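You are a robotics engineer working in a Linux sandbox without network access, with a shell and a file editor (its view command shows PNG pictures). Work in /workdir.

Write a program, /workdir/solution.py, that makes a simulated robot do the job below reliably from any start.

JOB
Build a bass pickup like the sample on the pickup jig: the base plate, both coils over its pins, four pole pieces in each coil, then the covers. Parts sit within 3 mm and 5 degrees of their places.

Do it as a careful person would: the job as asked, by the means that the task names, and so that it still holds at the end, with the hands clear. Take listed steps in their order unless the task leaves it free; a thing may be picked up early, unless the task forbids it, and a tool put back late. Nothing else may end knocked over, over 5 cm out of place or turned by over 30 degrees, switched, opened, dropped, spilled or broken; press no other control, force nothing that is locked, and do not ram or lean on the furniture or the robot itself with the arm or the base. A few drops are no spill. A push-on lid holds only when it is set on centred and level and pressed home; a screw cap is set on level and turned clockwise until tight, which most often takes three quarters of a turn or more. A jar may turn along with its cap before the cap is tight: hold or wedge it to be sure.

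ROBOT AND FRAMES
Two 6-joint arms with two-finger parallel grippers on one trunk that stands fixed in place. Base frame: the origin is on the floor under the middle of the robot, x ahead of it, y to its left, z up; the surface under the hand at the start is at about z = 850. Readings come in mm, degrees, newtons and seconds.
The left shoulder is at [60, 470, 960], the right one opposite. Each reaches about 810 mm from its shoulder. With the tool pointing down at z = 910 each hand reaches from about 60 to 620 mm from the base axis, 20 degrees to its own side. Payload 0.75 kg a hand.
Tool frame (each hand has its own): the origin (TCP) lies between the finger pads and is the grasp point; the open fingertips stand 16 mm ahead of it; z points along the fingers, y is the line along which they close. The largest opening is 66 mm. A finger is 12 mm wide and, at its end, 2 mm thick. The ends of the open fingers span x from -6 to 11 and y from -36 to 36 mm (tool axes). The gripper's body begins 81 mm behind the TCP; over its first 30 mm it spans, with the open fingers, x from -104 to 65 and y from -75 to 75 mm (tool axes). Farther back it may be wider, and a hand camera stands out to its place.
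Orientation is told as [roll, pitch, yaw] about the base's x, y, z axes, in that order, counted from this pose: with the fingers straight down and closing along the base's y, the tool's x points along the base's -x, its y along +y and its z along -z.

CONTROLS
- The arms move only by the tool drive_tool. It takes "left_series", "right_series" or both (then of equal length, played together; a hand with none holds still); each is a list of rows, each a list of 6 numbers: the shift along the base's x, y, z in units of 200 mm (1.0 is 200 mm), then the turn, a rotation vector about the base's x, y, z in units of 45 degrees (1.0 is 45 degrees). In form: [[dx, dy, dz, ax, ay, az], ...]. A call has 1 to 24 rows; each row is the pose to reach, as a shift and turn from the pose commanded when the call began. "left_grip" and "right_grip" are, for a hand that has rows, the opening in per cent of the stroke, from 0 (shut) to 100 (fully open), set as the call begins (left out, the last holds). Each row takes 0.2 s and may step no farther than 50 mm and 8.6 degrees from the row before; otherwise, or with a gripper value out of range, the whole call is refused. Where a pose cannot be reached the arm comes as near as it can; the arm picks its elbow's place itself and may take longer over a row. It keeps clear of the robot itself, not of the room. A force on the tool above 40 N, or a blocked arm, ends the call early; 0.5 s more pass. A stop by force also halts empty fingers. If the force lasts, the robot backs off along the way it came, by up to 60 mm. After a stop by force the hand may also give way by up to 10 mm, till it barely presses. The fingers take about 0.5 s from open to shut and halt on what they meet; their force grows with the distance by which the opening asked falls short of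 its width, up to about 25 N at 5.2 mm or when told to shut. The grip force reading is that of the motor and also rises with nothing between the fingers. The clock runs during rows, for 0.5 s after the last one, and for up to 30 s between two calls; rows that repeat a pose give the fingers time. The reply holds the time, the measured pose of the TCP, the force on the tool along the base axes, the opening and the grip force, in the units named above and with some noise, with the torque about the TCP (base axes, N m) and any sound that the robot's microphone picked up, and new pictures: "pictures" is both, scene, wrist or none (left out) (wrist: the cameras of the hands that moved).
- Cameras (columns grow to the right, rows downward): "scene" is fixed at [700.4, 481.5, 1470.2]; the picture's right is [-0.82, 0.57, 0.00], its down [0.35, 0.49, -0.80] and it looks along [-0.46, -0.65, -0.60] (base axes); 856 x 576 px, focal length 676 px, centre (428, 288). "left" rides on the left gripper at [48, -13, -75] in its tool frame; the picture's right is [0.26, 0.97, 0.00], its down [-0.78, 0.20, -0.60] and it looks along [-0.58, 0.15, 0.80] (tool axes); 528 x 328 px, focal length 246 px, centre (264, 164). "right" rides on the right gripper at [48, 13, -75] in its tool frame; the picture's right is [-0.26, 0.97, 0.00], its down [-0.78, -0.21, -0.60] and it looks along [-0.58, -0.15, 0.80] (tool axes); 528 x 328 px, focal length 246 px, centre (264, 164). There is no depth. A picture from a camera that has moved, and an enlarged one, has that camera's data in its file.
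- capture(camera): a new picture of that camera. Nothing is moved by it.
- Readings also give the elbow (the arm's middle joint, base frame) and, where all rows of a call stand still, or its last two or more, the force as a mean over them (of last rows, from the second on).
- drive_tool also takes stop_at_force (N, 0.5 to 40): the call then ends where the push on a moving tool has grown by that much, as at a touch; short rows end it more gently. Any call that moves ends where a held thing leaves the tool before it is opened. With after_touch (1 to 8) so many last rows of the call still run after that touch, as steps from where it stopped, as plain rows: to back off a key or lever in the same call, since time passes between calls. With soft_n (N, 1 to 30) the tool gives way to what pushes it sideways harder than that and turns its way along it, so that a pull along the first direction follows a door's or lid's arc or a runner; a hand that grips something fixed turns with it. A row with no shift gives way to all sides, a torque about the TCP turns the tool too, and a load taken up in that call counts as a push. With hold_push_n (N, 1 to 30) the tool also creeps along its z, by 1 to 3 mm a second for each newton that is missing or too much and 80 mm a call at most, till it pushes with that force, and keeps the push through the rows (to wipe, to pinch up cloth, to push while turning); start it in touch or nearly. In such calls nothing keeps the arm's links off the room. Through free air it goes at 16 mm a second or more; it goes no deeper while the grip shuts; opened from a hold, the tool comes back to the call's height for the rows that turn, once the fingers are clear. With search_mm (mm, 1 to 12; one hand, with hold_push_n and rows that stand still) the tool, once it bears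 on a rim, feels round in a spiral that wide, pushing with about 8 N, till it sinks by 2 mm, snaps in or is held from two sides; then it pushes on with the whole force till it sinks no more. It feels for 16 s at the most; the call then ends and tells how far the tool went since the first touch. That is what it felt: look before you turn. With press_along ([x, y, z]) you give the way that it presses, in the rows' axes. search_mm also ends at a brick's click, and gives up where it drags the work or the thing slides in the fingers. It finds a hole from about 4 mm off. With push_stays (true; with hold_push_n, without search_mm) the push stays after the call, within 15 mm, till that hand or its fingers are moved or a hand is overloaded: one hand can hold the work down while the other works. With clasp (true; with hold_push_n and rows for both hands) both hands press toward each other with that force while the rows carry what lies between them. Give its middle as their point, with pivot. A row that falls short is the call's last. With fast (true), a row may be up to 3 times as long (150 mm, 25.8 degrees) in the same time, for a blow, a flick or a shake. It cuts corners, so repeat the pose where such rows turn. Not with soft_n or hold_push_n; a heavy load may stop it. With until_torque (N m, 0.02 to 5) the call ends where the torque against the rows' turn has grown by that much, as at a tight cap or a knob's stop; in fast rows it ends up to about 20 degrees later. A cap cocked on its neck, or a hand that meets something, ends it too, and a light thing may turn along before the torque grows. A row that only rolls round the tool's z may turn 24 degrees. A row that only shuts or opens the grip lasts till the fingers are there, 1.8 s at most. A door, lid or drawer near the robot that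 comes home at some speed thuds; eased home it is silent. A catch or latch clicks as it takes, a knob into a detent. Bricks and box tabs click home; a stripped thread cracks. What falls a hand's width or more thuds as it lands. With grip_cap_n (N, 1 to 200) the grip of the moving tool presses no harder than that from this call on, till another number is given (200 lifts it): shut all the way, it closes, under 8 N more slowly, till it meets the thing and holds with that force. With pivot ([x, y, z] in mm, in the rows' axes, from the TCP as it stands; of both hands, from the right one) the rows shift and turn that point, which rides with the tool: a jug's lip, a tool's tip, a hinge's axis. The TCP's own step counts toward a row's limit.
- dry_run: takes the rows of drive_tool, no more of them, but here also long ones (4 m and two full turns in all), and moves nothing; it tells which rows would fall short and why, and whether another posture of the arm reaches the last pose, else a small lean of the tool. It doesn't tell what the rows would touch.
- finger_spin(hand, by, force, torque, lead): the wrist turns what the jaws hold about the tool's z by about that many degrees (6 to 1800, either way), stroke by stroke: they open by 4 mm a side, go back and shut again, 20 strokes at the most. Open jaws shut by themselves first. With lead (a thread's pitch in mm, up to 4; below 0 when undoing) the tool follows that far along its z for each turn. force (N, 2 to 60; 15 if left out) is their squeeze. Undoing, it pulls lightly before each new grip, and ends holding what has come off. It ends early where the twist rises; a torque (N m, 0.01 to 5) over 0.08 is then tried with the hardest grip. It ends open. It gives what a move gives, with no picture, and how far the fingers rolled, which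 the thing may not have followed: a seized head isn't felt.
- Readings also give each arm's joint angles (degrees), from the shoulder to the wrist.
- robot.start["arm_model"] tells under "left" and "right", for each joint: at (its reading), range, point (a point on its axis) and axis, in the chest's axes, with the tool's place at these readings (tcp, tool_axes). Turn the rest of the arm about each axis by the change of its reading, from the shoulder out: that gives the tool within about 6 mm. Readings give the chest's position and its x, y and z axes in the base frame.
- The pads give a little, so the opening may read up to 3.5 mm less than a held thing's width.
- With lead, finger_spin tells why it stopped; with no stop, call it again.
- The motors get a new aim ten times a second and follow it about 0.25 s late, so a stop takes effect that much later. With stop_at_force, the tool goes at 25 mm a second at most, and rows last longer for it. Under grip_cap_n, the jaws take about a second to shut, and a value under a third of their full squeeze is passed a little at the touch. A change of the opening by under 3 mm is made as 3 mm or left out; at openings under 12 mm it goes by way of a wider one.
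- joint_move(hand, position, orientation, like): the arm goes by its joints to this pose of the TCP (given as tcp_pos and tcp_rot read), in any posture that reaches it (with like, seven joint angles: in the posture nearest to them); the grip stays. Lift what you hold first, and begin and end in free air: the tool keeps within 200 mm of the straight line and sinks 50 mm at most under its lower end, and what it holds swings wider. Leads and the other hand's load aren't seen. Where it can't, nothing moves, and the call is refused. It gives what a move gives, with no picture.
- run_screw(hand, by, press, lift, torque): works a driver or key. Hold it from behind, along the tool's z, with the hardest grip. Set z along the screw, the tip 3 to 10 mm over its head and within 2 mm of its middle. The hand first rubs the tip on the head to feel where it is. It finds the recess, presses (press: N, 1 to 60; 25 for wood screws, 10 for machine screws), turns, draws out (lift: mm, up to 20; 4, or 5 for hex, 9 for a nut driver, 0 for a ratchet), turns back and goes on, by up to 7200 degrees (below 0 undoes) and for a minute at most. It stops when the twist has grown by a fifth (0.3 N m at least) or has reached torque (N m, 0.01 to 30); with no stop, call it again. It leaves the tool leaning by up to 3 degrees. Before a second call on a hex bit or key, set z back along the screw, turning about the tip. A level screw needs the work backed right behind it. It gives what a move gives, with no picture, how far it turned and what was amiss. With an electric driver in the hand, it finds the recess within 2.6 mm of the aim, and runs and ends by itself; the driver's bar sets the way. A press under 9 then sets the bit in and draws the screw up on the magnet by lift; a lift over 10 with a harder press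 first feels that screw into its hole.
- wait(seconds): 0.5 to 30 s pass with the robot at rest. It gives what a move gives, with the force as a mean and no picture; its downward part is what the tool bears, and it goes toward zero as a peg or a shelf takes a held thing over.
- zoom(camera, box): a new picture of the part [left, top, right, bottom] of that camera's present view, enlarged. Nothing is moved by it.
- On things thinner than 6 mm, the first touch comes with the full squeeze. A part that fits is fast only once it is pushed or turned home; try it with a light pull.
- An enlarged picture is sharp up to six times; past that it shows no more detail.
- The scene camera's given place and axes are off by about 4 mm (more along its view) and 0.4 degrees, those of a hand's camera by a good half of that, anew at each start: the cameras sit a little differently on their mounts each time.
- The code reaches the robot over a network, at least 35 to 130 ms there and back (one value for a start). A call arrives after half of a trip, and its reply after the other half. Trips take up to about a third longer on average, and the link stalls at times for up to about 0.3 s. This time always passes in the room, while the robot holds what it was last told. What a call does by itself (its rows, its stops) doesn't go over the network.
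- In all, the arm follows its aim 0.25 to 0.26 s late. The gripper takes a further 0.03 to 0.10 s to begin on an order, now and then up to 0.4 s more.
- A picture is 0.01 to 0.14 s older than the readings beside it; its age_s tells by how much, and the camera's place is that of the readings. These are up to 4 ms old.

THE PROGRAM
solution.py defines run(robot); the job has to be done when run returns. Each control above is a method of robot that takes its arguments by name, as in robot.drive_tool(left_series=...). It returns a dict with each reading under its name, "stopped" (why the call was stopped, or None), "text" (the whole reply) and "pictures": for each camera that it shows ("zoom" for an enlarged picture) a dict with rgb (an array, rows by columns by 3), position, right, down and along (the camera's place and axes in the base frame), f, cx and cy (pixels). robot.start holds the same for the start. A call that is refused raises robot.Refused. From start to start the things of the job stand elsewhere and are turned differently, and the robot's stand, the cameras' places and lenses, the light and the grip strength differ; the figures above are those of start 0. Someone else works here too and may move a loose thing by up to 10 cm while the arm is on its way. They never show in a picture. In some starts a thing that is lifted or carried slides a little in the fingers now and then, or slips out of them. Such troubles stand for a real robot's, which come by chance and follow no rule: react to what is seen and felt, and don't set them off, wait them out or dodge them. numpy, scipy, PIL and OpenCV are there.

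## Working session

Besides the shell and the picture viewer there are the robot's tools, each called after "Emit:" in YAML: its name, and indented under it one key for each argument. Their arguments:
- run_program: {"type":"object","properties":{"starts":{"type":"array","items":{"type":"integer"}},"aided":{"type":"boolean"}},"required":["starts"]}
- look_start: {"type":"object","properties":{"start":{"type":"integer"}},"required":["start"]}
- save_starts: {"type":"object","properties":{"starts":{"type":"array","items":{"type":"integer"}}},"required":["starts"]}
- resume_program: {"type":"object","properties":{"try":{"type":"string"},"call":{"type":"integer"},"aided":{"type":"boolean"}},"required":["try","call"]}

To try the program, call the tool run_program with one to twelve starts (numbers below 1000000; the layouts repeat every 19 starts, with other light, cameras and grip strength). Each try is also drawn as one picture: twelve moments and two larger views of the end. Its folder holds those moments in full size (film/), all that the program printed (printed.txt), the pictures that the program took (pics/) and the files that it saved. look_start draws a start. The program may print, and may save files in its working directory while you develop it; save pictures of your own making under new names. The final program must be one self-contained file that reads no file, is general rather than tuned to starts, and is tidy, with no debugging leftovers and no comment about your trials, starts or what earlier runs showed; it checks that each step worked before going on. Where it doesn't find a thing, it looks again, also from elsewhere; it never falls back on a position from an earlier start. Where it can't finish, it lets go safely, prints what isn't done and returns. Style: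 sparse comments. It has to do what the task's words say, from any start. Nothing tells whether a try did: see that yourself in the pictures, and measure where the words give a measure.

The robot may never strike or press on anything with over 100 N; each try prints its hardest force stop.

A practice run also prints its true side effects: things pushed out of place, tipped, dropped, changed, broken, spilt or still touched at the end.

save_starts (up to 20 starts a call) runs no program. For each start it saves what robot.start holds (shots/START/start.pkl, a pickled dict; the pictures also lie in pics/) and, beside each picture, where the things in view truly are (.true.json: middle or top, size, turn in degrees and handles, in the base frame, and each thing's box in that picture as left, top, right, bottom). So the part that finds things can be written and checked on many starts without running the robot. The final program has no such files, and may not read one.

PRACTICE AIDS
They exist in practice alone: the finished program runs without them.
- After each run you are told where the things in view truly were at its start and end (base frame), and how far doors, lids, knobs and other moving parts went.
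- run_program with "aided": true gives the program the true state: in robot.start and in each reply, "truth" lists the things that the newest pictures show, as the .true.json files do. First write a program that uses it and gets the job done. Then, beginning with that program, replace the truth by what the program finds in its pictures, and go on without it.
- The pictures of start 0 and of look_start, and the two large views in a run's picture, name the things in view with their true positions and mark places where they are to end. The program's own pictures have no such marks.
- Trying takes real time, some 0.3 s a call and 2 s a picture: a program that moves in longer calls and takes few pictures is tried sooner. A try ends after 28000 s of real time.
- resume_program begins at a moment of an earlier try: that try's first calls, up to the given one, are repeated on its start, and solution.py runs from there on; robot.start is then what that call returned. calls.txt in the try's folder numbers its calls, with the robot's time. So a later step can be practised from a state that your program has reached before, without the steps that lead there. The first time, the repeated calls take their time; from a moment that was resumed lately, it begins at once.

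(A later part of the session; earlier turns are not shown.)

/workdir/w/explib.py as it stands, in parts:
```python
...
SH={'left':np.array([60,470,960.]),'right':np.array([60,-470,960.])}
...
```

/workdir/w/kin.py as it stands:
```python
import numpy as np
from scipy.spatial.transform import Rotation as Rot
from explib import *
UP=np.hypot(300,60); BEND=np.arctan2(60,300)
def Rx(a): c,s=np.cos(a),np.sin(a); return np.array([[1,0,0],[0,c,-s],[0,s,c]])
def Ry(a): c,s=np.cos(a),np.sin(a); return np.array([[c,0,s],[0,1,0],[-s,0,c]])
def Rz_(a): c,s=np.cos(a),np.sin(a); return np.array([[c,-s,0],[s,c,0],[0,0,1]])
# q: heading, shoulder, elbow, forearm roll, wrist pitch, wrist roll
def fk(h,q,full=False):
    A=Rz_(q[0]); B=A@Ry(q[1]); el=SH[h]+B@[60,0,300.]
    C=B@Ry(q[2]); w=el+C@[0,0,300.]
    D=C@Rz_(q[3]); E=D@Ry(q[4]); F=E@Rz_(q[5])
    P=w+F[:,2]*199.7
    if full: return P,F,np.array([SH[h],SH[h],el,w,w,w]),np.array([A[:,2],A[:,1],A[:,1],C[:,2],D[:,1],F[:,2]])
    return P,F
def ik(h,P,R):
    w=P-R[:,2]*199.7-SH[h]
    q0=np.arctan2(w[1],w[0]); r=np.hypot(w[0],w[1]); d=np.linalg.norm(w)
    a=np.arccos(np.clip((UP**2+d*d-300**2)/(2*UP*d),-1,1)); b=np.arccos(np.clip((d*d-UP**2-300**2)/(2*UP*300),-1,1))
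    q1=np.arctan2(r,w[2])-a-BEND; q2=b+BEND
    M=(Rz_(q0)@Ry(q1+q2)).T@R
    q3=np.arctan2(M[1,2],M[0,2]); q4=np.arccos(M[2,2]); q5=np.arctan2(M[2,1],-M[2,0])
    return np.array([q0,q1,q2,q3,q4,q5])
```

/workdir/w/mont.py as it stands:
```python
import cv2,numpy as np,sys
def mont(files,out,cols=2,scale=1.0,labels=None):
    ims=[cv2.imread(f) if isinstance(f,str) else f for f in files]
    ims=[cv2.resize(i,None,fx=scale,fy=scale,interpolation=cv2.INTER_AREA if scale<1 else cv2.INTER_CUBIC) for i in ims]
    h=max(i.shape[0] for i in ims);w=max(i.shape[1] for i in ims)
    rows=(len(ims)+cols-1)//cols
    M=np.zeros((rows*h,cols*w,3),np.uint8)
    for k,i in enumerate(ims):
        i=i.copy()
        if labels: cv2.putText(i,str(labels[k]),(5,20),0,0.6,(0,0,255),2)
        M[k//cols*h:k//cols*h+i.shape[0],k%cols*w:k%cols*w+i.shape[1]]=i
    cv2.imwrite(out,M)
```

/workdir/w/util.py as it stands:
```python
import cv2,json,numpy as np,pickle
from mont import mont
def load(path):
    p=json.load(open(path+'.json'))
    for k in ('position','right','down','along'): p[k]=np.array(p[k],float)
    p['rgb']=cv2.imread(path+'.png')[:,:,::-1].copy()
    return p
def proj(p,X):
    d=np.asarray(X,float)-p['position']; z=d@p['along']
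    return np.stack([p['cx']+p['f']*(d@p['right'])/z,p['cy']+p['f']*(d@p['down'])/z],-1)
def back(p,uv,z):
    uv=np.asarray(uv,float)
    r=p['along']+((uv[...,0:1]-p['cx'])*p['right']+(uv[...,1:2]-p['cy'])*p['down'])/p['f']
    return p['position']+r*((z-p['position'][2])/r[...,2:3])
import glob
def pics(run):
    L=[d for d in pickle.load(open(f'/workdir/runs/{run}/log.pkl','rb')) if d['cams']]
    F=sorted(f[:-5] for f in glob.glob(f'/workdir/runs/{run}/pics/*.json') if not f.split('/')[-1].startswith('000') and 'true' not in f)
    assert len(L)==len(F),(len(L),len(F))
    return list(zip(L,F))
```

Emit:
run_program:
  starts: [0,1,2,3,4,5,6,7,8,12]
  aided: true

```text
start 0: the program ran to its end; ended at 127 s after 120 calls; force stops 0; side effects: none; picture: runs/008_start0/film.png
truly, at the start (base frame, mm): base plate middle [358.0, -41.0, 867.0], turned -83.0 degrees; pickup coil middle [304.0, -284.0, 857.0], turned 56.0 degrees; pickup cover middle [458.0, -545.0, 858.0], turned -158.0 degrees; pole piece middle [419.0, 115.0, 859.0], turned -102.0 degrees; pole piece middle [499.0, 97.0, 859.0], turned -14.0 degrees; pole piece middle [422.0, -43.0, 859.0], turned -103.0 degrees; pole piece middle [455.0, -95.0, 867.0], turned -90.0 degrees; pickup coil middle [450.0, -431.0, 857.0], turned -26.0 degrees; pickup cover middle [536.0, -457.0, 858.0], turned -167.0 degrees; pole piece middle [319.0, 79.0, 859.0], turned 73.0 degrees; pole piece middle [454.0, 135.0, 859.0], turned -10.0 degrees; pole piece middle [492.0, 126.0, 859.0], turned 106.0 degrees; pole piece middle [495.0, -95.0, 867.0], turned -90.0 degrees; plate rest middle [358.0, -41.0, 856.0], turned -83.0 degrees; pole piece holder middle [475.0, -35.0, 857.0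], turned -90.0 degrees; sample pickup middle [511.0, -250.0, 877.0], turned -90.0 degrees
truly, at the end (base frame, mm): base plate middle [358.0, -41.0, 867.0], turned -83.0 degrees; pickup coil middle [304.0, -284.0, 857.0], turned 56.0 degrees; pickup cover middle [458.0, -545.0, 858.0], turned -158.0 degrees; pole piece middle [419.0, 115.0, 859.0], turned -102.0 degrees; pole piece middle [499.0, 97.0, 859.0], turned -14.0 degrees; pole piece middle [422.0, -43.0, 859.0], turned -103.0 degrees; pole piece middle [455.0, -95.0, 867.0], turned -90.0 degrees; pickup coil middle [450.0, -431.0, 857.0], turned -26.0 degrees; pickup cover middle [536.0, -457.0, 858.0], turned -167.0 degrees; pole piece middle [319.0, 79.0, 859.0], turned 73.0 degrees; pole piece middle [454.0, 135.0, 859.0], turned -10.0 degrees; pole piece middle [492.0, 126.0, 859.0], turned 106.0 degrees; pole piece middle [495.0, -95.0, 867.0], turned -90.0 degrees; workbox handle middle [578.0, 482.0, 865.0], turned to -0.0 degrees (shut 0.0, open 72.0); sample pickup middle [511.0, -250.0, 877.0], turned -90.0 degrees; nine-volt battery middle [635.0, -415.0, 874.0], turned -117.0 degrees
truly, parts that move: workbox handle turns from 0 (shut) to 72 (open) degrees: -0 at the start, -0 to -0 on the way, -0 at the end

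start 1: the program ran to its end; ended at 118 s after 119 calls; force stops 0; side effects: none; picture: runs/008_start1/film.png
truly, at the start (base frame, mm): base plate middle [428.0, 43.0, 867.0], turned -97.0 degrees; pickup coil middle [369.0, -295.0, 857.0], turned -129.0 degrees; pickup cover middle [393.0, -408.0, 858.0], turned 127.0 degrees; pole piece middle [471.0, 217.0, 859.0], turned 13.0 degrees; pole piece middle [431.0, 175.0, 859.0], turned 65.0 degrees; pole piece middle [401.0, 187.0, 859.0], turned -149.0 degrees; pole piece middle [505.0, 5.0, 867.0], turned -90.0 degrees; pickup coil middle [499.0, -371.0, 857.0], turned -76.0 degrees; pickup cover middle [611.0, -318.0, 858.0], turned 163.0 degrees; pole piece middle [376.0, 216.0, 859.0], turned -65.0 degrees; pole piece middle [484.0, 178.0, 859.0], turned -27.0 degrees; pole piece middle [545.0, 45.0, 867.0], turned -90.0 degrees; pole piece middle [545.0, 5.0, 867.0], turned -90.0 degrees; plate rest middle [428.0, 43.0, 856.0], turned -97.0 degrees; pole piece holder middle [525.0, 65.0, 857.0], turned -90.0 degrees; sample pickup middle [561.0, -150.0, 877.0], turned -90.0 degrees
truly, at the end (base frame, mm): base plate middle [428.0, 43.0, 867.0], turned -97.0 degrees; pickup coil middle [369.0, -295.0, 857.0], turned -129.0 degrees; pickup cover middle [393.0, -408.0, 858.0], turned 127.0 degrees; pole piece middle [471.0, 217.0, 859.0], turned 13.0 degrees; pole piece middle [431.0, 175.0, 859.0], turned 65.0 degrees; pole piece middle [401.0, 187.0, 859.0], turned -149.0 degrees; pole piece middle [505.0, 5.0, 867.0], turned -90.0 degrees; pickup coil middle [499.0, -371.0, 857.0], turned -76.0 degrees; pickup cover middle [611.0, -318.0, 858.0], turned 163.0 degrees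; pole piece middle [376.0, 216.0, 859.0], turned -65.0 degrees; pole piece middle [484.0, 178.0, 859.0], turned -27.0 degrees; pole piece middle [545.0, 45.0, 867.0], turned -90.0 degrees; pole piece middle [545.0, 5.0, 867.0], turned -90.0 degrees

start 2: the program ran to its end; ended at 120 s after 120 calls; force stops 0; side effects: none; picture: runs/008_start2/film.png
truly, at the start (base frame, mm): base plate middle [310.0, 115.0, 867.0], turned -90.0 degrees; pickup coil middle [328.0, -339.0, 857.0], turned -41.0 degrees; pickup cover middle [453.0, -294.0, 858.0], turned 53.0 degrees; pole piece middle [365.0, 119.0, 859.0], turned -49.0 degrees; pole piece middle [328.0, 245.0, 859.0], turned -160.0 degrees; pole piece middle [455.0, 248.0, 859.0], turned -99.0 degrees; pole piece middle [413.0, 45.0, 867.0], turned -99.0 degrees; pickup coil middle [279.0, -409.0, 857.0], turned -30.0 degrees; pickup cover middle [254.0, -290.0, 858.0], turned -98.0 degrees; pole piece middle [274.0, 242.0, 859.0], turned -76.0 degrees; pole piece middle [402.0, 228.0, 859.0], turned 43.0 degrees; pole piece middle [373.0, 161.0, 859.0], turned 87.0 degrees; pole piece middle [453.0, 39.0, 867.0], turned -99.0 degrees; plate rest middle [310.0, 115.0, 856.0], turned -90.0 degrees; pole piece holder middle [442.0, 101.0, 857.0], turned -99.0 degrees; sample pickup middle [461.0, -100.0, 877.0], turned -90.0 degrees
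truly, at the end (base frame, mm): base plate middle [310.0, 115.0, 867.0], turned -90.0 degrees; pickup coil middle [328.0, -339.0, 857.0], turned -41.0 degrees; pickup cover middle [453.0, -294.0, 858.0], turned 53.0 degrees; pole piece middle [365.0, 119.0, 859.0], turned -49.0 degrees; pole piece middle [328.0, 245.0, 859.0], turned -160.0 degrees; pole piece middle [455.0, 248.0, 859.0], turned -99.0 degrees; pole piece middle [413.0, 45.0, 867.0], turned -99.0 degrees; pickup coil middle [279.0, -409.0, 857.0], turned -30.0 degrees; pickup cover middle [254.0, -290.0, 858.0], turned -98.0 degrees; pole piece middle [274.0, 242.0, 859.0], turned -76.0 degrees; pole piece middle [402.0, 228.0, 859.0], turned 43.0 degrees; pole piece middle [373.0, 161.0, 859.0], turned 87.0 degrees; pole piece middle [453.0, 39.0, 867.0], turned -99.0 degrees; guitar pick middle [562.0, 355.0, 851.0], turned -90.0 degrees; front workbox catch middle [609.0, 427.0, 890.0], turned to 0.0 degrees (shut 0.0, open 180.0); guitar pick middle [548.0, 308.0, 851.0], turned -53.0 degrees
truly, parts that move: test button slides from 0 (shut) to 4 (open) mm: -0 at the start, -0 to -0 on the way, -0 at the end; front workbox catch turns from 0 (shut) to 180 (open) degrees: 0 at the start, 0 to 0 on the way, 0 at the end

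start 3: the program ran to its end; ended at 115 s after 121 calls; force stops 0; side effects: none; picture: runs/008_start3/film.png
truly, at the start (base frame, mm): base plate middle [310.0, 15.0, 867.0], turned -90.0 degrees; pickup coil middle [262.0, -119.0, 857.0], turned -98.0 degrees; pickup cover middle [501.0, -349.0, 858.0], turned 126.0 degrees; pole piece middle [249.0, 67.0, 859.0], turned -118.0 degrees; pole piece middle [288.0, 132.0, 859.0], turned -117.0 degrees; pole piece middle [399.0, 189.0, 859.0], turned -173.0 degrees; pole piece middle [421.0, -31.0, 867.0], turned -94.0 degrees; pickup coil middle [355.0, -452.0, 857.0], turned 117.0 degrees; pickup cover middle [297.0, -370.0, 858.0], turned 164.0 degrees; pole piece middle [463.0, 114.0, 859.0], turned 160.0 degrees; pole piece middle [368.0, 51.0, 859.0], turned -141.0 degrees; pole piece middle [247.0, 31.0, 859.0], turned 83.0 degrees; pole piece middle [461.0, -34.0, 867.0], turned -94.0 degrees; plate rest middle [310.0, 15.0, 856.0], turned -90.0 degrees; sample pickup middle [461.0, -200.0, 877.0], turned -90.0 degrees; pole piece holder middle [446.0, 28.0, 857.0], turned -94.0 degrees
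truly, at the end (base frame, mm): base plate middle [310.0, 15.0, 867.0], turned -90.0 degrees; pickup coil middle [262.0, -119.0, 857.0], turned -98.0 degrees; pickup cover middle [501.0, -349.0, 858.0], turned 126.0 degrees; pole piece middle [249.0, 67.0, 859.0], turned -118.0 degrees; pole piece middle [288.0, 132.0, 859.0], turned -117.0 degrees; pole piece middle [399.0, 189.0, 859.0], turned -173.0 degrees; pole piece middle [421.0, -31.0, 867.0], turned -94.0 degrees; pickup coil middle [355.0, -452.0, 857.0], turned 117.0 degrees; pickup cover middle [297.0, -370.0, 858.0], turned 164.0 degrees; pole piece middle [463.0, 114.0, 859.0], turned 160.0 degrees; pole piece middle [368.0, 51.0, 859.0], turned -141.0 degrees; pole piece middle [247.0, 31.0, 859.0], turned 83.0 degrees; pole piece middle [461.0, -34.0, 867.0], turned -94.0 degrees; workbox handle middle [528.0, 532.0, 865.0], turned to -0.0 degrees (shut 0.0, open 72.0); nine-volt battery middle [585.0, -365.0, 874.0], turned -117.0 degrees; sample pickup middle [461.0, -200.0, 877.0], turned -90.0 degrees
truly, parts that move: workbox handle turns from 0 (shut) to 72 (open) degrees: -0 at the start, -0 to -0 on the way, -0 at the end; front workbox catch turns from 0 (shut) to 180 (open) degrees: 0 at the start, 0 to 0 on the way, 0 at the end

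start 4: the program ran to its end; ended at 119 s after 120 calls; force stops 0; side effects: none; picture: runs/008_start4/film.png
truly, at the start (base frame, mm): base plate middle [362.0, -10.0, 867.0], turned -91.0 degrees; pickup coil middle [328.0, -362.0, 857.0], turned 83.0 degrees; pickup cover middle [429.0, -356.0, 858.0], turned 108.0 degrees; pole piece middle [304.0, 5.0, 859.0], turned 81.0 degrees; pole piece middle [414.0, 161.0, 859.0], turned 21.0 degrees; pole piece middle [460.0, 144.0, 859.0], turned -80.0 degrees; pole piece middle [466.0, -28.0, 867.0], turned -94.0 degrees; pickup coil middle [368.0, -441.0, 857.0], turned 161.0 degrees; pickup cover middle [318.0, -219.0, 858.0], turned -82.0 degrees; pole piece middle [404.0, 95.0, 859.0], turned 123.0 degrees; pole piece middle [516.0, 166.0, 859.0], turned 54.0 degrees; pole piece middle [438.0, 25.0, 854.0], turned -130.0 degrees; pole piece middle [506.0, -31.0, 867.0], turned -94.0 degrees; plate rest middle [362.0, -10.0, 856.0], turned -91.0 degrees; sample pickup middle [511.0, -200.0, 877.0], turned -90.0 degrees; pole piece holder middle [491.0, 30.0, 857.0], turned -94.0 degrees
truly, at the end (base frame, mm): base plate middle [362.0, -10.0, 867.0], turned -91.0 degrees; pickup coil middle [328.0, -362.0, 857.0], turned 83.0 degrees; pickup cover middle [429.0, -356.0, 858.0], turned 108.0 degrees; pole piece middle [304.0, 5.0, 859.0], turned 81.0 degrees; pole piece middle [414.0, 161.0, 859.0], turned 21.0 degrees; pole piece middle [460.0, 144.0, 859.0], turned -80.0 degrees; pole piece middle [466.0, -28.0, 867.0], turned -94.0 degrees; pickup coil middle [368.0, -441.0, 857.0], turned 161.0 degrees; pickup cover middle [318.0, -219.0, 858.0], turned -82.0 degrees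; pole piece middle [404.0, 95.0, 859.0], turned 123.0 degrees; pole piece middle [516.0, 166.0, 859.0], turned 54.0 degrees; pole piece middle [438.0, 25.0, 854.0], turned -130.0 degrees; pole piece middle [506.0, -31.0, 867.0], turned -94.0 degrees; workbox handle middle [578.0, 532.0, 865.0], turned to -0.0 degrees (shut 0.0, open 72.0); sample pickup middle [511.0, -200.0, 877.0], turned -90.0 degrees
truly, parts that move: workbox handle turns from 0 (shut) to 72 (open) degrees: -0 at the start, -0 to -0 on the way, -0 at the end

start 5: the program ran to its end; ended at 119 s after 119 calls; force stops 0; side effects: none; picture: runs/008_start5/film.png
truly, at the start (base frame, mm): base plate middle [312.0, 11.0, 867.0], turned -90.0 degrees; pickup coil middle [499.0, -371.0, 857.0], turned -18.0 degrees; pickup cover middle [328.0, -428.0, 858.0], turned 121.0 degrees; pole piece middle [250.0, 101.0, 859.0], turned 82.0 degrees; pole piece middle [267.0, 142.0, 859.0], turned 55.0 degrees; pole piece middle [242.0, 40.0, 859.0], turned 4.0 degrees; pole piece middle [414.0, -50.0, 867.0], turned -87.0 degrees; pickup coil middle [422.0, -410.0, 857.0], turned 128.0 degrees; pickup cover middle [295.0, -331.0, 858.0], turned -97.0 degrees; pole piece middle [338.0, 151.0, 859.0], turned 158.0 degrees; pole piece middle [368.0, 4.0, 859.0], turned -102.0 degrees; pole piece middle [381.0, 141.0, 859.0], turned -98.0 degrees; pole piece middle [454.0, -48.0, 867.0], turned -87.0 degrees; plate rest middle [312.0, 11.0, 856.0], turned -90.0 degrees; pole piece holder middle [431.0, 11.0, 857.0], turned -87.0 degrees; sample pickup middle [461.0, -200.0, 877.0], turned -90.0 degrees
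truly, at the end (base frame, mm): base plate middle [312.0, 11.0, 867.0], turned -90.0 degrees; pickup coil middle [499.0, -371.0, 857.0], turned -18.0 degrees; pickup cover middle [328.0, -428.0, 858.0], turned 121.0 degrees; pole piece middle [250.0, 101.0, 859.0], turned 82.0 degrees; pole piece middle [267.0, 142.0, 859.0], turned 55.0 degrees; pole piece middle [242.0, 40.0, 859.0], turned 4.0 degrees; pole piece middle [414.0, -50.0, 867.0], turned -87.0 degrees; pickup coil middle [422.0, -410.0, 857.0], turned 128.0 degrees; pickup cover middle [295.0, -331.0, 858.0], turned -97.0 degrees; pole piece middle [338.0, 151.0, 859.0], turned 158.0 degrees; pole piece middle [368.0, 4.0, 859.0], turned -102.0 degrees; pole piece middle [381.0, 141.0, 859.0], turned -98.0 degrees; pole piece middle [454.0, -48.0, 867.0], turned -87.0 degrees; workbox handle middle [528.0, 532.0, 865.0], turned to -0.0 degrees (shut 0.0, open 72.0); nine-volt battery middle [585.0, -365.0, 874.0], turned -117.0 degrees; sample pickup middle [461.0, -200.0, 877.0], turned -90.0 degrees
truly, parts that move: workbox handle turns from 0 (shut) to 72 (open) degrees: -0 at the start, -0 to -0 on the way, -0 at the end; front workbox catch turns from 0 (shut) to 180 (open) degrees: 0 at the start, 0 to 0 on the way, 0 at the end; test button slides from 0 (shut) to 4 (open) mm: -0 at the start, -0 to -0 on the way, -0 at the end

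start 6: the program ran to its end; ended at 116 s after 119 calls; force stops 0; side effects: none; picture: runs/008_start6/film.png
truly, at the start (base frame, mm): base plate middle [418.0, 108.0, 867.0], turned -91.0 degrees; pickup coil middle [575.0, -249.0, 857.0], turned 97.0 degrees; pickup cover middle [357.0, -52.0, 858.0], turned 111.0 degrees; pole piece middle [360.0, 134.0, 859.0], turned 139.0 degrees; pole piece middle [445.0, 230.0, 859.0], turned -139.0 degrees; pole piece middle [568.0, 139.0, 859.0], turned -55.0 degrees; pole piece middle [505.0, 55.0, 867.0], turned -90.0 degrees; pickup coil middle [486.0, -369.0, 857.0], turned 54.0 degrees; pickup cover middle [467.0, -274.0, 858.0], turned 98.0 degrees; pole piece middle [538.0, 257.0, 859.0], turned -68.0 degrees; pole piece middle [429.0, 283.0, 859.0], turned 150.0 degrees; pole piece middle [545.0, 95.0, 867.0], turned -90.0 degrees; pole piece middle [545.0, 55.0, 867.0], turned -90.0 degrees; plate rest middle [418.0, 108.0, 856.0], turned -91.0 degrees; pole piece holder middle [525.0, 115.0, 857.0], turned -90.0 degrees; sample pickup middle [561.0, -100.0, 877.0], turned -90.0 degrees
truly, at the end (base frame, mm): base plate middle [418.0, 108.0, 867.0], turned -91.0 degrees; pickup coil middle [575.0, -249.0, 857.0], turned 97.0 degrees; pickup cover middle [357.0, -52.0, 858.0], turned 111.0 degrees; pole piece middle [360.0, 134.0, 859.0], turned 139.0 degrees; pole piece middle [445.0, 230.0, 859.0], turned -139.0 degrees; pole piece middle [568.0, 139.0, 859.0], turned -55.0 degrees; pole piece middle [505.0, 55.0, 867.0], turned -90.0 degrees; pickup coil middle [486.0, -369.0, 857.0], turned 54.0 degrees; pickup cover middle [467.0, -274.0, 858.0], turned 98.0 degrees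; pole piece middle [538.0, 257.0, 859.0], turned -68.0 degrees; pole piece middle [429.0, 283.0, 859.0], turned 150.0 degrees; pole piece middle [545.0, 95.0, 867.0], turned -90.0 degrees; pole piece middle [545.0, 55.0, 867.0], turned -90.0 degrees

start 7: the program ran to its end; ended at 125 s after 121 calls; force stops 0; side effects: none; picture: runs/008_start7/film.png
truly, at the start (base frame, mm): base plate middle [295.0, 61.0, 867.0], turned -86.0 degrees; pickup coil middle [270.0, -321.0, 857.0], turned -60.0 degrees; pickup cover middle [493.0, -307.0, 858.0], turned -87.0 degrees; pole piece middle [356.0, 81.0, 859.0], turned 63.0 degrees; pole piece middle [405.0, 246.0, 859.0], turned 73.0 degrees; pole piece middle [405.0, 45.0, 867.0], turned -90.0 degrees; pole piece middle [405.0, 5.0, 867.0], turned -90.0 degrees; pickup coil middle [371.0, -393.0, 857.0], turned -112.0 degrees; pickup cover middle [434.0, -400.0, 858.0], turned 105.0 degrees; pole piece middle [406.0, 180.0, 859.0], turned -111.0 degrees; pole piece middle [331.0, 167.0, 859.0], turned 177.0 degrees; pole piece middle [339.0, 198.0, 859.0], turned -180.0 degrees; pole piece middle [445.0, 5.0, 867.0], turned -90.0 degrees; plate rest middle [295.0, 61.0, 856.0], turned -86.0 degrees; sample pickup middle [461.0, -150.0, 877.0], turned -90.0 degrees; pole piece holder middle [425.0, 65.0, 857.0], turned -90.0 degrees
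truly, at the end (base frame, mm): base plate middle [295.0, 61.0, 867.0], turned -86.0 degrees; pickup coil middle [270.0, -321.0, 857.0], turned -60.0 degrees; pickup cover middle [493.0, -307.0, 858.0], turned -87.0 degrees; pole piece middle [356.0, 81.0, 859.0], turned 63.0 degrees; pole piece middle [405.0, 246.0, 859.0], turned 73.0 degrees; pole piece middle [405.0, 45.0, 867.0], turned -90.0 degrees; pole piece middle [405.0, 5.0, 867.0], turned -90.0 degrees; pickup coil middle [371.0, -393.0, 857.0], turned -112.0 degrees; pickup cover middle [434.0, -400.0, 858.0], turned 105.0 degrees; pole piece middle [406.0, 180.0, 859.0], turned -111.0 degrees; pole piece middle [331.0, 167.0, 859.0], turned 177.0 degrees; pole piece middle [339.0, 198.0, 859.0], turned -180.0 degrees; pole piece middle [445.0, 5.0, 867.0], turned -90.0 degrees; front workbox catch middle [609.0, 377.0, 890.0], turned to 0.0 degrees (shut 0.0, open 180.0); guitar pick middle [562.0, 305.0, 851.0], turned -90.0 degrees; nine-volt battery middle [585.0, -315.0, 874.0], turned -117.0 degrees
truly, parts that move: front workbox catch turns from 0 (shut) to 180 (open) degrees: 0 at the start, 0 to 0 on the way, 0 at the end; test button slides from 0 (shut) to 4 (open) mm: -0 at the start, -0 to -0 on the way, -0 at the end

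start 8: the program ran to its end; ended at 122 s after 119 calls; force stops 0; side effects: none; picture: runs/008_start8/film.png
truly, at the start (base frame, mm): base plate middle [410.0, 165.0, 867.0], turned -90.0 degrees; pickup coil middle [363.0, -80.0, 857.0], turned 63.0 degrees; pickup cover middle [590.0, -182.0, 858.0], turned -146.0 degrees; pole piece middle [543.0, 147.0, 868.0], turned -43.0 degrees; pole piece middle [382.0, 264.0, 859.0], turned -3.0 degrees; pole piece middle [541.0, 305.0, 859.0], turned 105.0 degrees; pole piece middle [505.0, 105.0, 867.0], turned -90.0 degrees; pickup coil middle [449.0, -270.0, 857.0], turned -155.0 degrees; pickup cover middle [446.0, -196.0, 858.0], turned 145.0 degrees; pole piece middle [483.0, 292.0, 859.0], turned 45.0 degrees; pole piece middle [468.0, 233.0, 859.0], turned 165.0 degrees; pole piece middle [341.0, 181.0, 859.0], turned -148.0 degrees; pole piece middle [545.0, 105.0, 867.0], turned -90.0 degrees; plate rest middle [410.0, 165.0, 856.0], turned -90.0 degrees; pole piece holder middle [525.0, 165.0, 857.0], turned -90.0 degrees; sample pickup middle [561.0, -50.0, 877.0], turned -90.0 degrees
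truly, at the end (base frame, mm): base plate middle [410.0, 165.0, 867.0], turned -90.0 degrees; pickup coil middle [363.0, -80.0, 857.0], turned 63.0 degrees; pickup cover middle [590.0, -182.0, 858.0], turned -146.0 degrees; pole piece middle [543.0, 147.0, 868.0], turned -43.0 degrees; pole piece middle [382.0, 264.0, 859.0], turned -3.0 degrees; pole piece middle [541.0, 305.0, 859.0], turned 105.0 degrees; pole piece middle [505.0, 105.0, 867.0], turned -90.0 degrees; pickup coil middle [449.0, -270.0, 857.0], turned -155.0 degrees; pickup cover middle [446.0, -196.0, 858.0], turned 145.0 degrees; pole piece middle [483.0, 292.0, 859.0], turned 45.0 degrees; pole piece middle [468.0, 233.0, 859.0], turned 165.0 degrees; pole piece middle [341.0, 181.0, 859.0], turned -148.0 degrees; pole piece middle [545.0, 105.0, 867.0], turned -90.0 degrees; plate rest middle [410.0, 165.0, 856.0], turned -90.0 degrees

start 12: the program ran to its end; ended at 120 s after 120 calls; force stops 0; side effects: none; picture: runs/008_start12/film.png
truly, at the start (base frame, mm): base plate middle [318.0, 100.0, 867.0], turned -90.0 degrees; pickup coil middle [384.0, -257.0, 857.0], turned -155.0 degrees; pickup cover middle [403.0, -365.0, 858.0], turned -101.0 degrees; pole piece middle [372.0, 96.0, 859.0], turned 98.0 degrees; pole piece middle [355.0, 211.0, 859.0], turned -2.0 degrees; pole piece middle [451.0, 250.0, 859.0], turned 103.0 degrees; pole piece middle [405.0, 55.0, 867.0], turned -90.0 degrees; pickup coil middle [284.0, -259.0, 857.0], turned -153.0 degrees; pickup cover middle [525.0, -250.0, 858.0], turned 100.0 degrees; pole piece middle [411.0, 235.0, 859.0], turned -16.0 degrees; pole piece middle [306.0, 208.0, 859.0], turned -151.0 degrees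; pole piece middle [368.0, 276.0, 859.0], turned -121.0 degrees; pole piece middle [445.0, 55.0, 867.0], turned -90.0 degrees; pole piece holder middle [425.0, 115.0, 857.0], turned -90.0 degrees; plate rest middle [318.0, 100.0, 856.0], turned -90.0 degrees; sample pickup middle [461.0, -100.0, 877.0], turned -90.0 degrees
truly, at the end (base frame, mm): base plate middle [318.0, 100.0, 867.0], turned -90.0 degrees; pickup coil middle [384.0, -257.0, 857.0], turned -155.0 degrees; pickup cover middle [403.0, -365.0, 858.0], turned -101.0 degrees; pole piece middle [372.0, 96.0, 859.0], turned 98.0 degrees; pole piece middle [355.0, 211.0, 859.0], turned -2.0 degrees; pole piece middle [451.0, 250.0, 859.0], turned 103.0 degrees; pole piece middle [405.0, 55.0, 867.0], turned -90.0 degrees; pickup coil middle [284.0, -259.0, 857.0], turned -153.0 degrees; pickup cover middle [525.0, -250.0, 858.0], turned 100.0 degrees; pole piece middle [411.0, 235.0, 859.0], turned -16.0 degrees; pole piece middle [306.0, 208.0, 859.0], turned -151.0 degrees; pole piece middle [368.0, 276.0, 859.0], turned -121.0 degrees; pole piece middle [445.0, 55.0, 867.0], turned -90.0 degrees; workbox handle middle [529.0, 632.0, 865.0], turned to -0.0 degrees (shut 0.0, open 72.0); guitar pick middle [562.0, 355.0, 851.0], turned -90.0 degrees; front workbox catch middle [609.0, 427.0, 890.0], turned to 0.0 degrees (shut 0.0, open 180.0)
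truly, parts that move: workbox handle turns from 0 (shut) to 72 (open) degrees: -0 at the start, -0 to -0 on the way, -0 at the end; front workbox catch turns from 0 (shut) to 180 (open) degrees: 0 at the start, 0 to 0 on the way, 0 at the end
```

```bash
cd /workdir/w; cat > sv.py <<'E'
import pickle,glob,numpy as np
np.set_printoptions(precision=2,suppress=True,linewidth=200)
from kin import fk,SH
L=[]
for f in sorted(glob.glob('../runs/008_*/servo.pkl')):
    l=pickle.load(open(f,'rb')); L+=l
    o=[]
    for h in SH:
        D=[d for d in l if d['h']==h]
        sg=np.array([-1,1,1,-1,1,-1]) if h=='left' else 1
        o.append(np.mean([np.delete(d['j'],2)*sg-np.degrees(d['q1']) for d in D],0))
    print(f[8:20],*o,np.degrees(l[40]['lag']).ravel())
for tag in dict.fromkeys(d['tag'] for d in L):
    D=[d for d in L if d['tag']==tag]
    def rad(d,e):
        u=d['P']-SH[d['h']]; a=np.arctan2(u[1],u[0]); return [e[0]*np.cos(a)+e[1]*np.sin(a),-e[0]*np.sin(a)+e[1]*np.cos(a),e[2]]
    e=np.array([rad(d,d['p2']-d['P']) for d in D]); c=np.array([rad(d,d['p2']-d['p1']) for d in D if d['p2'] is not d['p1'] and (d['p2']!=d['p1']).any()] or [[0,0,0]])
    q=np.degrees([d['q2']-d['q'] for d in D])
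    print(tag.ljust(7),'mean',e.mean(0),'sd',e.std(0),'max',np.abs(e).max(0),'creep',c.mean(0),c.std(0),'q',q.std(0),np.mean([d['dt'] for d in D]).round(2))
for d in L[2:22]: print(d['tag'].ljust(7),np.degrees(d['q']-d['q0']),np.degrees(d['qc']-d['q']),np.degrees(d['q2']-d['q']),d['p2']-d['P'])
print(L[5]['text'])
E
python3 sv.py
```

```text
008_start0/s [ 0.    0.08 -0.1   0.01  0.02  0.05] [-0.01  0.09 -0.12  0.    0.04 -0.04] [-0.11 -1.07 -0.88 -0.15 -0.14 -0.12 -0.02 -0.13 -0.07  0.15  0.15  0.15]
008_start1/s [-0.01  0.11 -0.13  0.02  0.04  0.04] [ 0.01  0.09 -0.11 -0.02  0.03 -0.04] [-0.1  -1.6  -0.78 -0.04 -0.22 -0.12  0.04 -0.24 -0.02  0.15  0.13  0.1 ]
008_start12/ [-0.01  0.06 -0.08 -0.04 -0.02  0.06] [-0.02  0.08 -0.1   0.01  0.03 -0.03] [-0.08 -1.09 -0.72 -0.12 -0.02 -0.17  0.06 -0.23 -0.15  0.01  0.11  0.13]
008_start2/s [-0.    0.07 -0.1   0.01  0.02  0.04] [ 0.01  0.09 -0.12 -0.01  0.02 -0.03] [-0.12 -1.11 -0.93 -0.15 -0.02 -0.12  0.22 -0.12 -0.07  0.15  0.11  0.2 ]
008_start3/s [-0.01  0.11 -0.13  0.02  0.06  0.04] [ 0.01  0.09 -0.12 -0.03  0.04 -0.03] [-0.06 -1.01 -0.85 -0.08 -0.15 -0.12  0.09 -0.13 -0.03  0.03  0.15  0.14]
008_start4/s [ 0.02  0.07 -0.1  -0.03  0.02  0.05] [ 0.    0.09 -0.11 -0.02  0.05 -0.03] [-0.11 -1.   -0.72 -0.12 -0.17 -0.12  0.08 -0.16 -0.16  0.02  0.15 -0.08]
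008_start5/s [-0.    0.09 -0.12  0.    0.05  0.05] [-0.    0.08 -0.12 -0.    0.03 -0.03] [-0.07 -1.09 -0.77 -0.15 -0.32 -0.12  0.17 -0.25  0.05  0.15  0.12  0.23]
008_start6/s [-0.    0.07 -0.09 -0.04 -0.01  0.06] [-0.01  0.09 -0.1   0.    0.03 -0.07] [-0.12 -1.16 -0.64 -0.15 -0.29 -0.12  0.1  -0.26  0.01  0.15  0.08  0.12]
008_start7/s [-0.    0.08 -0.11 -0.    0.02  0.05] [ 0.02  0.08 -0.09 -0.01  0.02 -0.05] [-0.12 -1.05 -0.84 -0.15 -0.07 -0.12  0.14 -0.08 -0.15  0.15  0.15  0.06]
008_start8/s [ 0.01  0.09 -0.12  0.    0.03  0.06] [ 0.    0.09 -0.11 -0.    0.03 -0.04] [-0.1  -1.12 -0.82 -0.15 -0.11 -0.12  0.29 -0.15 -0.01  0.15  0.08  0.29]
park    mean [-1.42  0.07  3.48] sd [0.44 0.73 0.72] max [2.3 1.7 6. ] creep [0. 0. 0.] [0. 0. 0.] q [0.24 0.2  0.15 0.13 0.14 0.25] 2.42
far     mean [-0.1 -0.  -0.7] sd [0.61 0.93 1.75] max [1.6  2.93 4.4 ] creep [-0.07  0.01  0.04] [0.27 0.47 0.2 ] q [0.12 0.22 0.21 0.1  0.19 0.19] 9.89
near    mean [-0.07  0.04 -0.71] sd [0.33 0.56 2.51] max [ 0.79  1.3  10.  ] creep [-0.11  0.02 -0.79] [0.18 0.21 0.57] q [0.08 0.34 0.21 0.07 0.22 0.16] 0.92
fix0    mean [-0.02  0.03 -0.84] sd [0.46 0.64 1.65] max [1.56 1.95 8.7 ] creep [0.17 0.04 0.11] [0.35 0.19 0.54] q [0.09 0.19 0.16 0.09 0.16 0.17] 0.82
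fix1    mean [-0.02  0.03 -0.54] sd [0.37 0.44 1.43] max [1.44 1.16 7.9 ] creep [-0.1  -0.04 -0.19] [0.31 0.15 0.74] q [0.07 0.16 0.21 0.08 0.21 0.15] 0.8
fix2    mean [ 0.    0.01 -0.36] sd [0.45 0.4  1.39] max [1.23 1.15 7.2 ] creep [-0.11 -0.02 -0.09] [0.29 0.11 0.39] q [0.06 0.15 0.19 0.09 0.19 0.14] 0.81
down4   mean [-0.03  0.02  0.26] sd [0.37 0.45 1.11] max [1.09 1.42 5.9 ] creep [-0.12  0.01 -0.5 ] [0.12 0.12 0.27] q [0.06 0.14 0.2  0.09 0.22 0.15] 0.82
down0   mean [0.02 0.02 0.07] sd [0.32 0.38 1.18] max [0.79 0.97 7.7 ] creep [-0.07  0.01 -0.42] [0.22 0.17 0.41] q [0.05 0.14 0.15 0.09 0.16 0.14] 0.81
down-6  mean [0.02 0.02 0.17] sd [0.35 0.34 1.02] max [1.12 1.08 5.  ] creep [-0.1   0.01 -0.45] [0.15 0.09 0.32] q [0.05 0.12 0.15 0.09 0.18 0.14] 0.81
up      mean [ 0.16 -0.12 -1.67] sd [0.45 0.44 2.48] max [1.27 1.24 7.8 ] creep [0.   0.   0.74] [0.2  0.16 0.3 ] q [0.06 0.31 0.24 0.08 0.21 0.14] 1.01
far     [ 59.71  45.45 -34.32   0.01 -10.4  149.66] [ 0.15 -0.1  -0.7   0.04 -0.25  0.12] [ 0.2   0.03  0.32 -0.07 -0.28 -0.14] [-1.08  0.73 -1.9 ]
near    [-0.2   0.86  5.14  0.07 -6.07  0.14] [-0.06 -0.11 -0.03  0.15 -0.11  0.19] [ 0.14  0.15  0.05 -0.    0.08 -0.01] [-1.08  0.43 -1.4 ]
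fix0    [-0.12 -0.39  0.29  0.   -0.19  0.03] [-0.06 -1.   -0.06  0.   -0.15  0.15] [-0.14  0.33  0.    0.14 -0.05 -0.02] [ 0.6 -0.2 -2.5]
fix1    [ 0.14 -0.33 -0.   -0.14  0.05  0.02] [ 0.05 -1.   -0.47 -0.15  0.15  0.13] [-0.08  0.33  0.2  -0.   -0.11  0.07] [ 0.1 -0.7 -3.5]
fix2    [ 0.08 -0.33 -0.2   0.    0.11 -0.07] [ 0.05 -1.   -0.86  0.    0.15 -0.03] [-0.16  0.27 -0.05  0.07 -0.01 -0.02] [ 0.9 -0.4 -1.8]
down4   [ 0.16  0.15  1.57 -0.07 -1.94  0.02] [ 0.05 -0.19 -0.06 -0.15 -0.15  0.13] [-0.09 -0.02  0.07 -0.22  0.02  0.1 ] [ 0.7 -1.3 -0.2]
down0   [ 0.09  0.2   0.46  0.22 -0.72 -0.1 ] [ 0.05 -0.19 -0.1   0.15 -0.16 -0.03] [-0.    0.07 -0.06 -0.22  0.06  0.19] [ 0.6 -0.5 -0.2]
down-6  [ 0.    0.21  0.84  0.22 -1.11 -0.19] [ 0.03 -0.22 -0.07  0.15 -0.19 -0.03] [ 0.04  0.15 -0.24 -0.22  0.16  0.24] [0.7 0.1 0.1]
up      [-0.04 -1.93 -8.04  0.22  9.89 -0.24] [ 0.01 -1.   -0.84  0.15  0.15 -0.03] [-0.    0.64  0.06  0.07 -0.2   0.14] [ 0.6  0.9 -5.1]
far     [  2.67  16.72 -27.19  -0.07   9.98   2.53] [ 0.05 -0.3  -0.87 -0.04  0.25  0.19] [-0.03  0.02  0.04  0.   -0.06  0.12] [ 0.25 -0.08 -0.4 ]
near    [ 0.03 -0.34  7.18  0.   -6.85 -0.12] [ 0.05 -1.32  0.05  0.04 -0.27 -0.03] [-0.04  0.36 -0.17  0.09  0.16  0.21] [ 0.15  0.12 -2.3 ]
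fix0    [-0.01 -0.06 -0.33 -0.09  0.05 -0.26] [ 0.03 -1.32 -0.89 -0.04  0.27 -0.03] [ 0.01 -0.01 -0.18 -0.07  0.26 -0.04] [-0.09 -0.28  1.  ]
fix1    [-0.01  0.01  0.18  0.07 -0.26  0.04] [ 0.03 -0.73  0.14  0.11 -0.35  0.12] [ 0.01  0.    0.13 -0.07 -0.06 -0.04] [-0.09 -0.28 -0.7 ]
fix2    [-0.01 -0.   -0.13  0.07  0.06  0.04] [ 0.03 -0.82 -0.8   0.11  0.15  0.12] [-0.    0.02  0.09  0.07 -0.04 -0.06] [-0.29  0.02 -0.6 ]
down4   [ 0.    0.09  1.84 -0.07 -1.99  0.06] [ 0.04 -0.31  0.07 -0.04 -0.32  0.13] [ 0.04 -0.01  0.26  0.01 -0.11 -0.01] [-0.69 -0.18 -1.3 ]
down0   [-0.04  0.07  0.4  -0.01 -0.61  0.01] [ 0.01 -0.31 -0.06  0.03 -0.26  0.08] [ 0.01  0.21 -0.24  0.08  0.24 -0.05] [-0.19  0.32 -0.6 ]
down-6  [-0.01 -0.1   1.2  -0.08 -1.31  0.05] [ 0.03 -1.32 -0.06 -0.04 -0.38  0.13] [ 0.02  0.04  0.21 -0.01 -0.38 -0.03] [ 0.21  0.52 -1.4 ]
up      [ -0.02   0.04 -11.04   0.01  11.15   0.03] [ 0.02 -0.53 -0.8   0.05  0.15  0.1 ] [-0.   -0.03  0.53  0.07 -0.57 -0.05] [ 0.11  0.42 -2.5 ]
far     [   1.12  -20.08   30.59   -0.07  -10.43 -178.74] [ 0.06 -1.32 -0.16 -0.04 -0.19 -0.01] [-0.1   0.28 -0.02  0.08 -0.19  0.24] [ 1.04  0.44 -1.9 ]
near    [ 0.1   0.72  5.38 -0.08 -6.17 -0.24] [ 0.11 -0.41 -0.15 -0.04 -0.1  -0.14] [-0.1  -0.2  -0.09  0.06  0.07 -0.15] [ 0.44 -0.26  1.9 ]
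t: 10.7
left_tcp_pos: [248.4, 421.6, 1082.6]
left_tcp_rot: [-0.2, -0.7, 0.2]
left_force: [2.0, -1.4, 1.2]
left_torque: [0.07, 0.1, 0.0]
left_grip_width: 66.0
left_grip_force: 0.1
left_joint angles: [14.4, -31.4, 0.0, 114.7, 0.0, 96.1, 14.6]
left_elbow: [-42.1, 496.0, 1247.2]
right_tcp_pos: [363.9, -168.9, 976.5]
right_tcp_rot: [-0.3, -0.3, -90.1]
right_force: [0.7, 0.7, -1.6]
right_torque: [0.12, -0.09, 0.02]
right_grip_width: 66.0
right_grip_force: 0.2
right_joint angles: [44.7, 15.0, 0.0, 86.2, 0.1, 79.2, 134.7]
right_elbow: [156.0, -375.2, 1234.1]
chest position: [-0.0, 0.1, 959.9]
chest axes: [[1.0, 0.0, 0.0], [0.0, 1.0, 0.0], [0.0, 0.0, 1.0]]
```

```bash
cd /workdir/w; cat > sv2.py <<'E'
import pickle,glob,numpy as np
np.set_printoptions(precision=3,suppress=True,linewidth=200)
from kin import fk,SH
L=[]
for f in sorted(glob.glob('../runs/008_*/servo.pkl')): L+=pickle.load(open(f,'rb'))
J=np.array([np.delete(d['j'],2)*(np.array([-1,1,1,-1,1,-1]) if d['h']=='left' else 1) for d in L]); Q=np.degrees([d['q1'] for d in L])
print((J-Q).std(0)); print(np.corrcoef((J-Q).T))
e=np.array([fk(d['h'],np.radians(j-[0,.085,-.11,0,.025,0]))[0]-d['p1'] for d,j in zip(L,J)]); print(e.mean(0),e.std(0))
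D=[d for d in L if (d['p2']!=d['p1']).any()]
print('rest diff',np.degrees([d['q2']-d['q1'] for d in D]).std(0))
print([(int(np.degrees(d['q']-d['q0'])[5]),int(np.linalg.norm(fk(d['h'],d['q0'])[0]-d['P'])),round(d['dt'],1)) for d in L if d['tag'] in('far','park')][:40])
for j in (0,1,2,4,5):
    dq=np.degrees([d['qc'][j]-d['q0'][j] for d in L]); lag=np.degrees([d['qc'][j] for d in L])-J[:,j]+[0,.085,-.11,0,.025,0][j]
    ed=[-200,-10,-3,-1.6,-1.2,-.8,-.5,-.3,-.15,0,.15,.3,.5,.8,1.6,3,10,200]
    print(j,' '.join('[%g %.2f/%.2f n%d]'%(a,lag[m].mean(),lag[m].std(),m.sum()) for a,b in zip(ed,ed[1:]) for m in [(dq>=a)&(dq<b)] if m.sum()>4))
E
python3 sv2.py
```

```text
[0.036 0.044 0.062 0.052 0.067 0.069]
[[ 1.    -0.031 -0.024 -0.311  0.052  0.267]
 [-0.031  1.    -0.615  0.11   0.517 -0.073]
 [-0.024 -0.615  1.    -0.004 -0.644  0.   ]
 [-0.311  0.11  -0.004  1.    -0.033 -0.268]
 [ 0.052  0.517 -0.644 -0.033  1.    -0.017]
 [ 0.267 -0.073  0.    -0.268 -0.017  1.   ]]
[-0.006 -0.015  0.   ] [0.231 0.239 0.278]
rest diff [0.033 0.064 0.121 0.043 0.122 0.045]
[(45, 334, 2.0), (-64, 353, 4.1), (149, 377, 3.9), (2, 78, 1.3), (-178, 90, 3.1), (-1, 44, 1.0), (42, 288, 1.7), (62, 281, 63.9), (-182, 38, 3.1), (181, 52, 3.2), (-190, 112, 3.2), (143, 366, 2.6), (34, 246, 1.5), (-75, 438, 3.8), (-28, 467, 2.6), (179, 111, 3.0), (-175, 117, 3.0), (-13, 185, 1.8), (52, 249, 1.5), (55, 386, 61.7), (12, 171, 1.8), (-190, 85, 3.2), (191, 87, 3.2), (-54, 291, 1.6), (25, 222, 1.6), (-76, 480, 3.9), (-24, 348, 3.1), (168, 115, 3.0), (-5, 50, 1.0), (-175, 79, 3.0), (51, 248, 1.6), (-121, 309, 64.6), (3, 39, 1.0), (-7, 85, 1.2), (16, 120, 1.2), (124, 284, 2.4), (19, 201, 1.5), (-77, 486, 3.8), (149, 377, 3.4), (2, 78, 1.3)]
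0 [-200 -0.15/0.17 n41] [-10 -0.01/0.14 n9] [-3 -0.11/0.08 n7] [-0.5 -0.18/0.07 n20] [-0.3 -0.16/0.07 n125] [-0.15 -0.05/0.06 n163] [0 0.06/0.05 n232] [0.15 0.14/0.07 n77] [0.3 0.16/0.07 n20] [0.8 0.13/0.05 n8] [1.6 0.12/0.06 n7] [3 0.05/0.09 n7] [10 0.12/0.19 n35]
1 [-200 -0.98/0.42 n64] [-10 -1.60/0.27 n61] [-3 -1.86/0.22 n84] [-1.6 -1.39/0.10 n70] [-1.2 -1.03/0.13 n35] [-0.8 -0.66/0.07 n12] [-0.5 -0.42/0.08 n13] [-0.3 -0.29/0.08 n56] [-0.15 -0.25/0.10 n104] [0 -0.19/0.11 n90] [0.15 -0.16/0.11 n52] [0.3 -0.20/0.14 n23] [0.5 -0.15/0.09 n25] [0.8 -0.15/0.14 n25] [3 -0.24/0.15 n5] [10 -0.24/0.11 n38]
2 [-200 -0.97/0.24 n58] [-10 -0.91/0.15 n65] [-3 -0.91/0.23 n6] [-1.6 -0.86/0.19 n12] [-1.2 -0.82/0.12 n39] [-0.8 -0.60/0.08 n17] [-0.5 -0.45/0.10 n6] [-0.3 -0.26/0.03 n7] [-0.15 -0.15/0.11 n25] [0 -0.10/0.15 n38] [0.15 -0.05/0.14 n60] [0.3 -0.05/0.17 n77] [0.5 -0.05/0.16 n95] [0.8 0.03/0.18 n86] [1.6 -0.02/0.22 n15] [3 0.02/0.18 n86] [10 0.02/0.14 n68]
4 [-200 -0.18/0.18 n26] [-10 -0.23/0.18 n101] [-3 -0.22/0.20 n66] [-1.6 -0.29/0.20 n58] [-1.2 -0.18/0.18 n115] [-0.8 -0.19/0.20 n83] [-0.5 -0.13/0.14 n58] [-0.3 -0.11/0.12 n39] [-0.15 -0.02/0.13 n22] [0 0.02/0.13 n11] [0.15 0.09/0.16 n25] [0.3 0.11/0.15 n16] [0.5 0.18/0.18 n7] [1.6 0.02/0.09 n7] [3 0.17/0.15 n30] [10 0.26/0.19 n93]
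5 [-200 -0.17/0.19 n41] [-10 -0.06/0.19 n8] [-0.8 -0.24/0.16 n11] [-0.5 -0.21/0.17 n61] [-0.3 -0.14/0.14 n124] [-0.15 -0.06/0.09 n130] [0 0.05/0.09 n131] [0.15 0.13/0.13 n118] [0.3 0.19/0.16 n54] [0.5 0.20/0.20 n11] [1.6 0.10/0.13 n6] [10 0.20/0.18 n54]
```

```bash
cd /workdir/w; cat > sv3.py <<'E'
import pickle,glob,numpy as np
np.set_printoptions(precision=1,suppress=True,linewidth=200)
for f in sorted(glob.glob('../runs/008_*/servo.pkl'))[:4]:
    l=pickle.load(open(f,'rb'))
    for i,d in enumerate(l):
        if d['dt']>6: print(f[8:20],i,d['h'],d['tag'],d['dt'],np.degrees(d['q0']),np.degrees(d['q']),d['text'][:60].replace('\n',' '))
E
python3 sv3.py; sed -n 1,14p ../runs/008_start0/calls.txt | cut -c1-150; cat ../runs/008_start0/calls.txt | tail -3 | cut -c1-150; ls ../runs/008_start0/pics | head -30; ls ../runs/008_start0
```

```text
008_start0/s 39 left far 63.900000000000006 [-14.4 -31.4 114.6  -0.   96.1 -14.6] [-41.7  14.3  79.8   0.   85.9  48.2] t: 65.9 left_tcp_pos: [380.8, 182.9, 1012.8] left_tcp_rot: [
008_start1/s 39 left far 61.7 [-14.5 -31.4 114.5  -0.2  96.  -14.4] [-49.   37.7  41.9   0.  100.4  40.9] t: 63.2 left_tcp_pos: [404.3, 72.4, 1011.6] left_tcp_rot: [-
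008_start12/ 39 left far 64.60000000000001 [-14.6 -31.4 114.5  -0.1  96.  -14.8] [ -46.5   17.9   74.4    0.    87.7 -136.5] t: 66.2 left_tcp_pos: [368.7, 144.1, 1012.8] left_tcp_rot: [
008_start2/s 39 left far 60.4 [-14.9 -31.4 114.6  -0.   96.1 -14.9] [-41.7  14.3  79.8   0.   85.9  48.2] t: 61.9 left_tcp_pos: [380.7, 183.3, 1012.8] left_tcp_rot: [
1 2.0 s joint_move
2 4.1 s joint_move
3 4.2 s capture
4 4.4 s zoom
5 4.5 s zoom
6 4.7 s zoom
7 4.8 s zoom
8 5.0 s zoom
9 5.1 s zoom
10 5.3 s zoom
11 8.0 s joint_move
12 9.0 s joint_move
13 9.8 s joint_move
14 10.7 s joint_move
118 123.0 s joint_move
119 124.1 s wait
120 126.7 s joint_move
000_left.json
000_left.png
000_right.json
000_right.png
000_scene.json
000_scene.png
003_scene.json
003_scene.png
004_zoom.json
004_zoom.png
005_zoom.json
005_zoom.png
006_zoom.json
006_zoom.png
007_zoom.json
007_zoom.png
008_zoom.json
008_zoom.png
009_zoom.json
009_zoom.png
010_zoom.json
010_zoom.png
calls.txt
film
film.png
pics
printed.txt
servo.pkl
solution.py
```

```bash
cd /workdir/w; cat > st.py <<'E'
from util import *
import glob,re
def stitched(run):
    F=sorted(f[:-5] for f in glob.glob(f'/workdir/runs/{run}/pics/0[01]*.json') if 'true' not in f and '/000' not in f)
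    p=load(F[0]); K=3; H,W=p['rgb'].shape[:2]
    big=cv2.resize(p['rgb'],None,fx=K,fy=K,interpolation=cv2.INTER_CUBIC)
    for f in F[1:]:
        z=load(f); s=K*p['f']/z['f']
        A=np.array([[s,0,K*p['cx']-.5-s*(z['cx']-.5)],[0,s,K*p['cy']-.5-s*(z['cy']-.5)]])
        cv2.warpAffine(z['rgb'],A,(W*K,H*K),big,cv2.INTER_CUBIC,cv2.BORDER_TRANSPARENT)
    return dict(p,rgb=big,f=K*p['f'],cx=K*p['cx'],cy=K*p['cy'])
def truth(s): 
    T={}
    for c in ('scene','left','right'):
        for t in json.load(open(f'/workdir/shots/{s}/pics/000_{c}.true.json'))['things']: T[(t['name'],tuple(np.round(t['centre']).astype(int)))]=t
    return list(T.values())
if __name__=='__main__':
    ims=[]
    for s in (0,1,3,4,5,7,8,12):
        p=stitched(f'008_start{s}')
        for t in [t for t in truth(s) if t['name']=='pole piece']:
            u,v=proj(p,t['centre']).astype(int); ims.append(cv2.resize(cv2.getRectSubPix(p['rgb'][:,:,::-1].copy(),(100,100),(int(u),int(v))),None,fx=1.6,fy=1.6,interpolation=cv2.INTER_CUBIC))
        t=[t for t in truth(s) if t['name']=='sample pickup'][0];u,v=proj(p,t['centre']).astype(int); ims.append(cv2.resize(cv2.getRectSubPix(p['rgb'][:,:,::-1].copy(),(560,560),(int(u),int(v))),(160,160),interpolation=cv2.INTER_AREA))
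    mont(ims,'m0.png',9)
E
python3 st.py; cat ../runs/008_start0/pics/004_zoom.json; python3 -c "
import cv2;print(cv2.imread('/workdir/runs/008_start0/pics/004_zoom.png').shape)"
```

```text
{"position": [700.4, 481.5, 1470.2], "right": [-0.8182, 0.5749, 0.0], "down": [0.3457, 0.4921, -0.799], "along": [-0.4593, -0.6537, -0.6014], "f": 2026.9, "cx": 1284.0, "cy": 864.0, "age_s": 0.104}(576, 856, 3)
```

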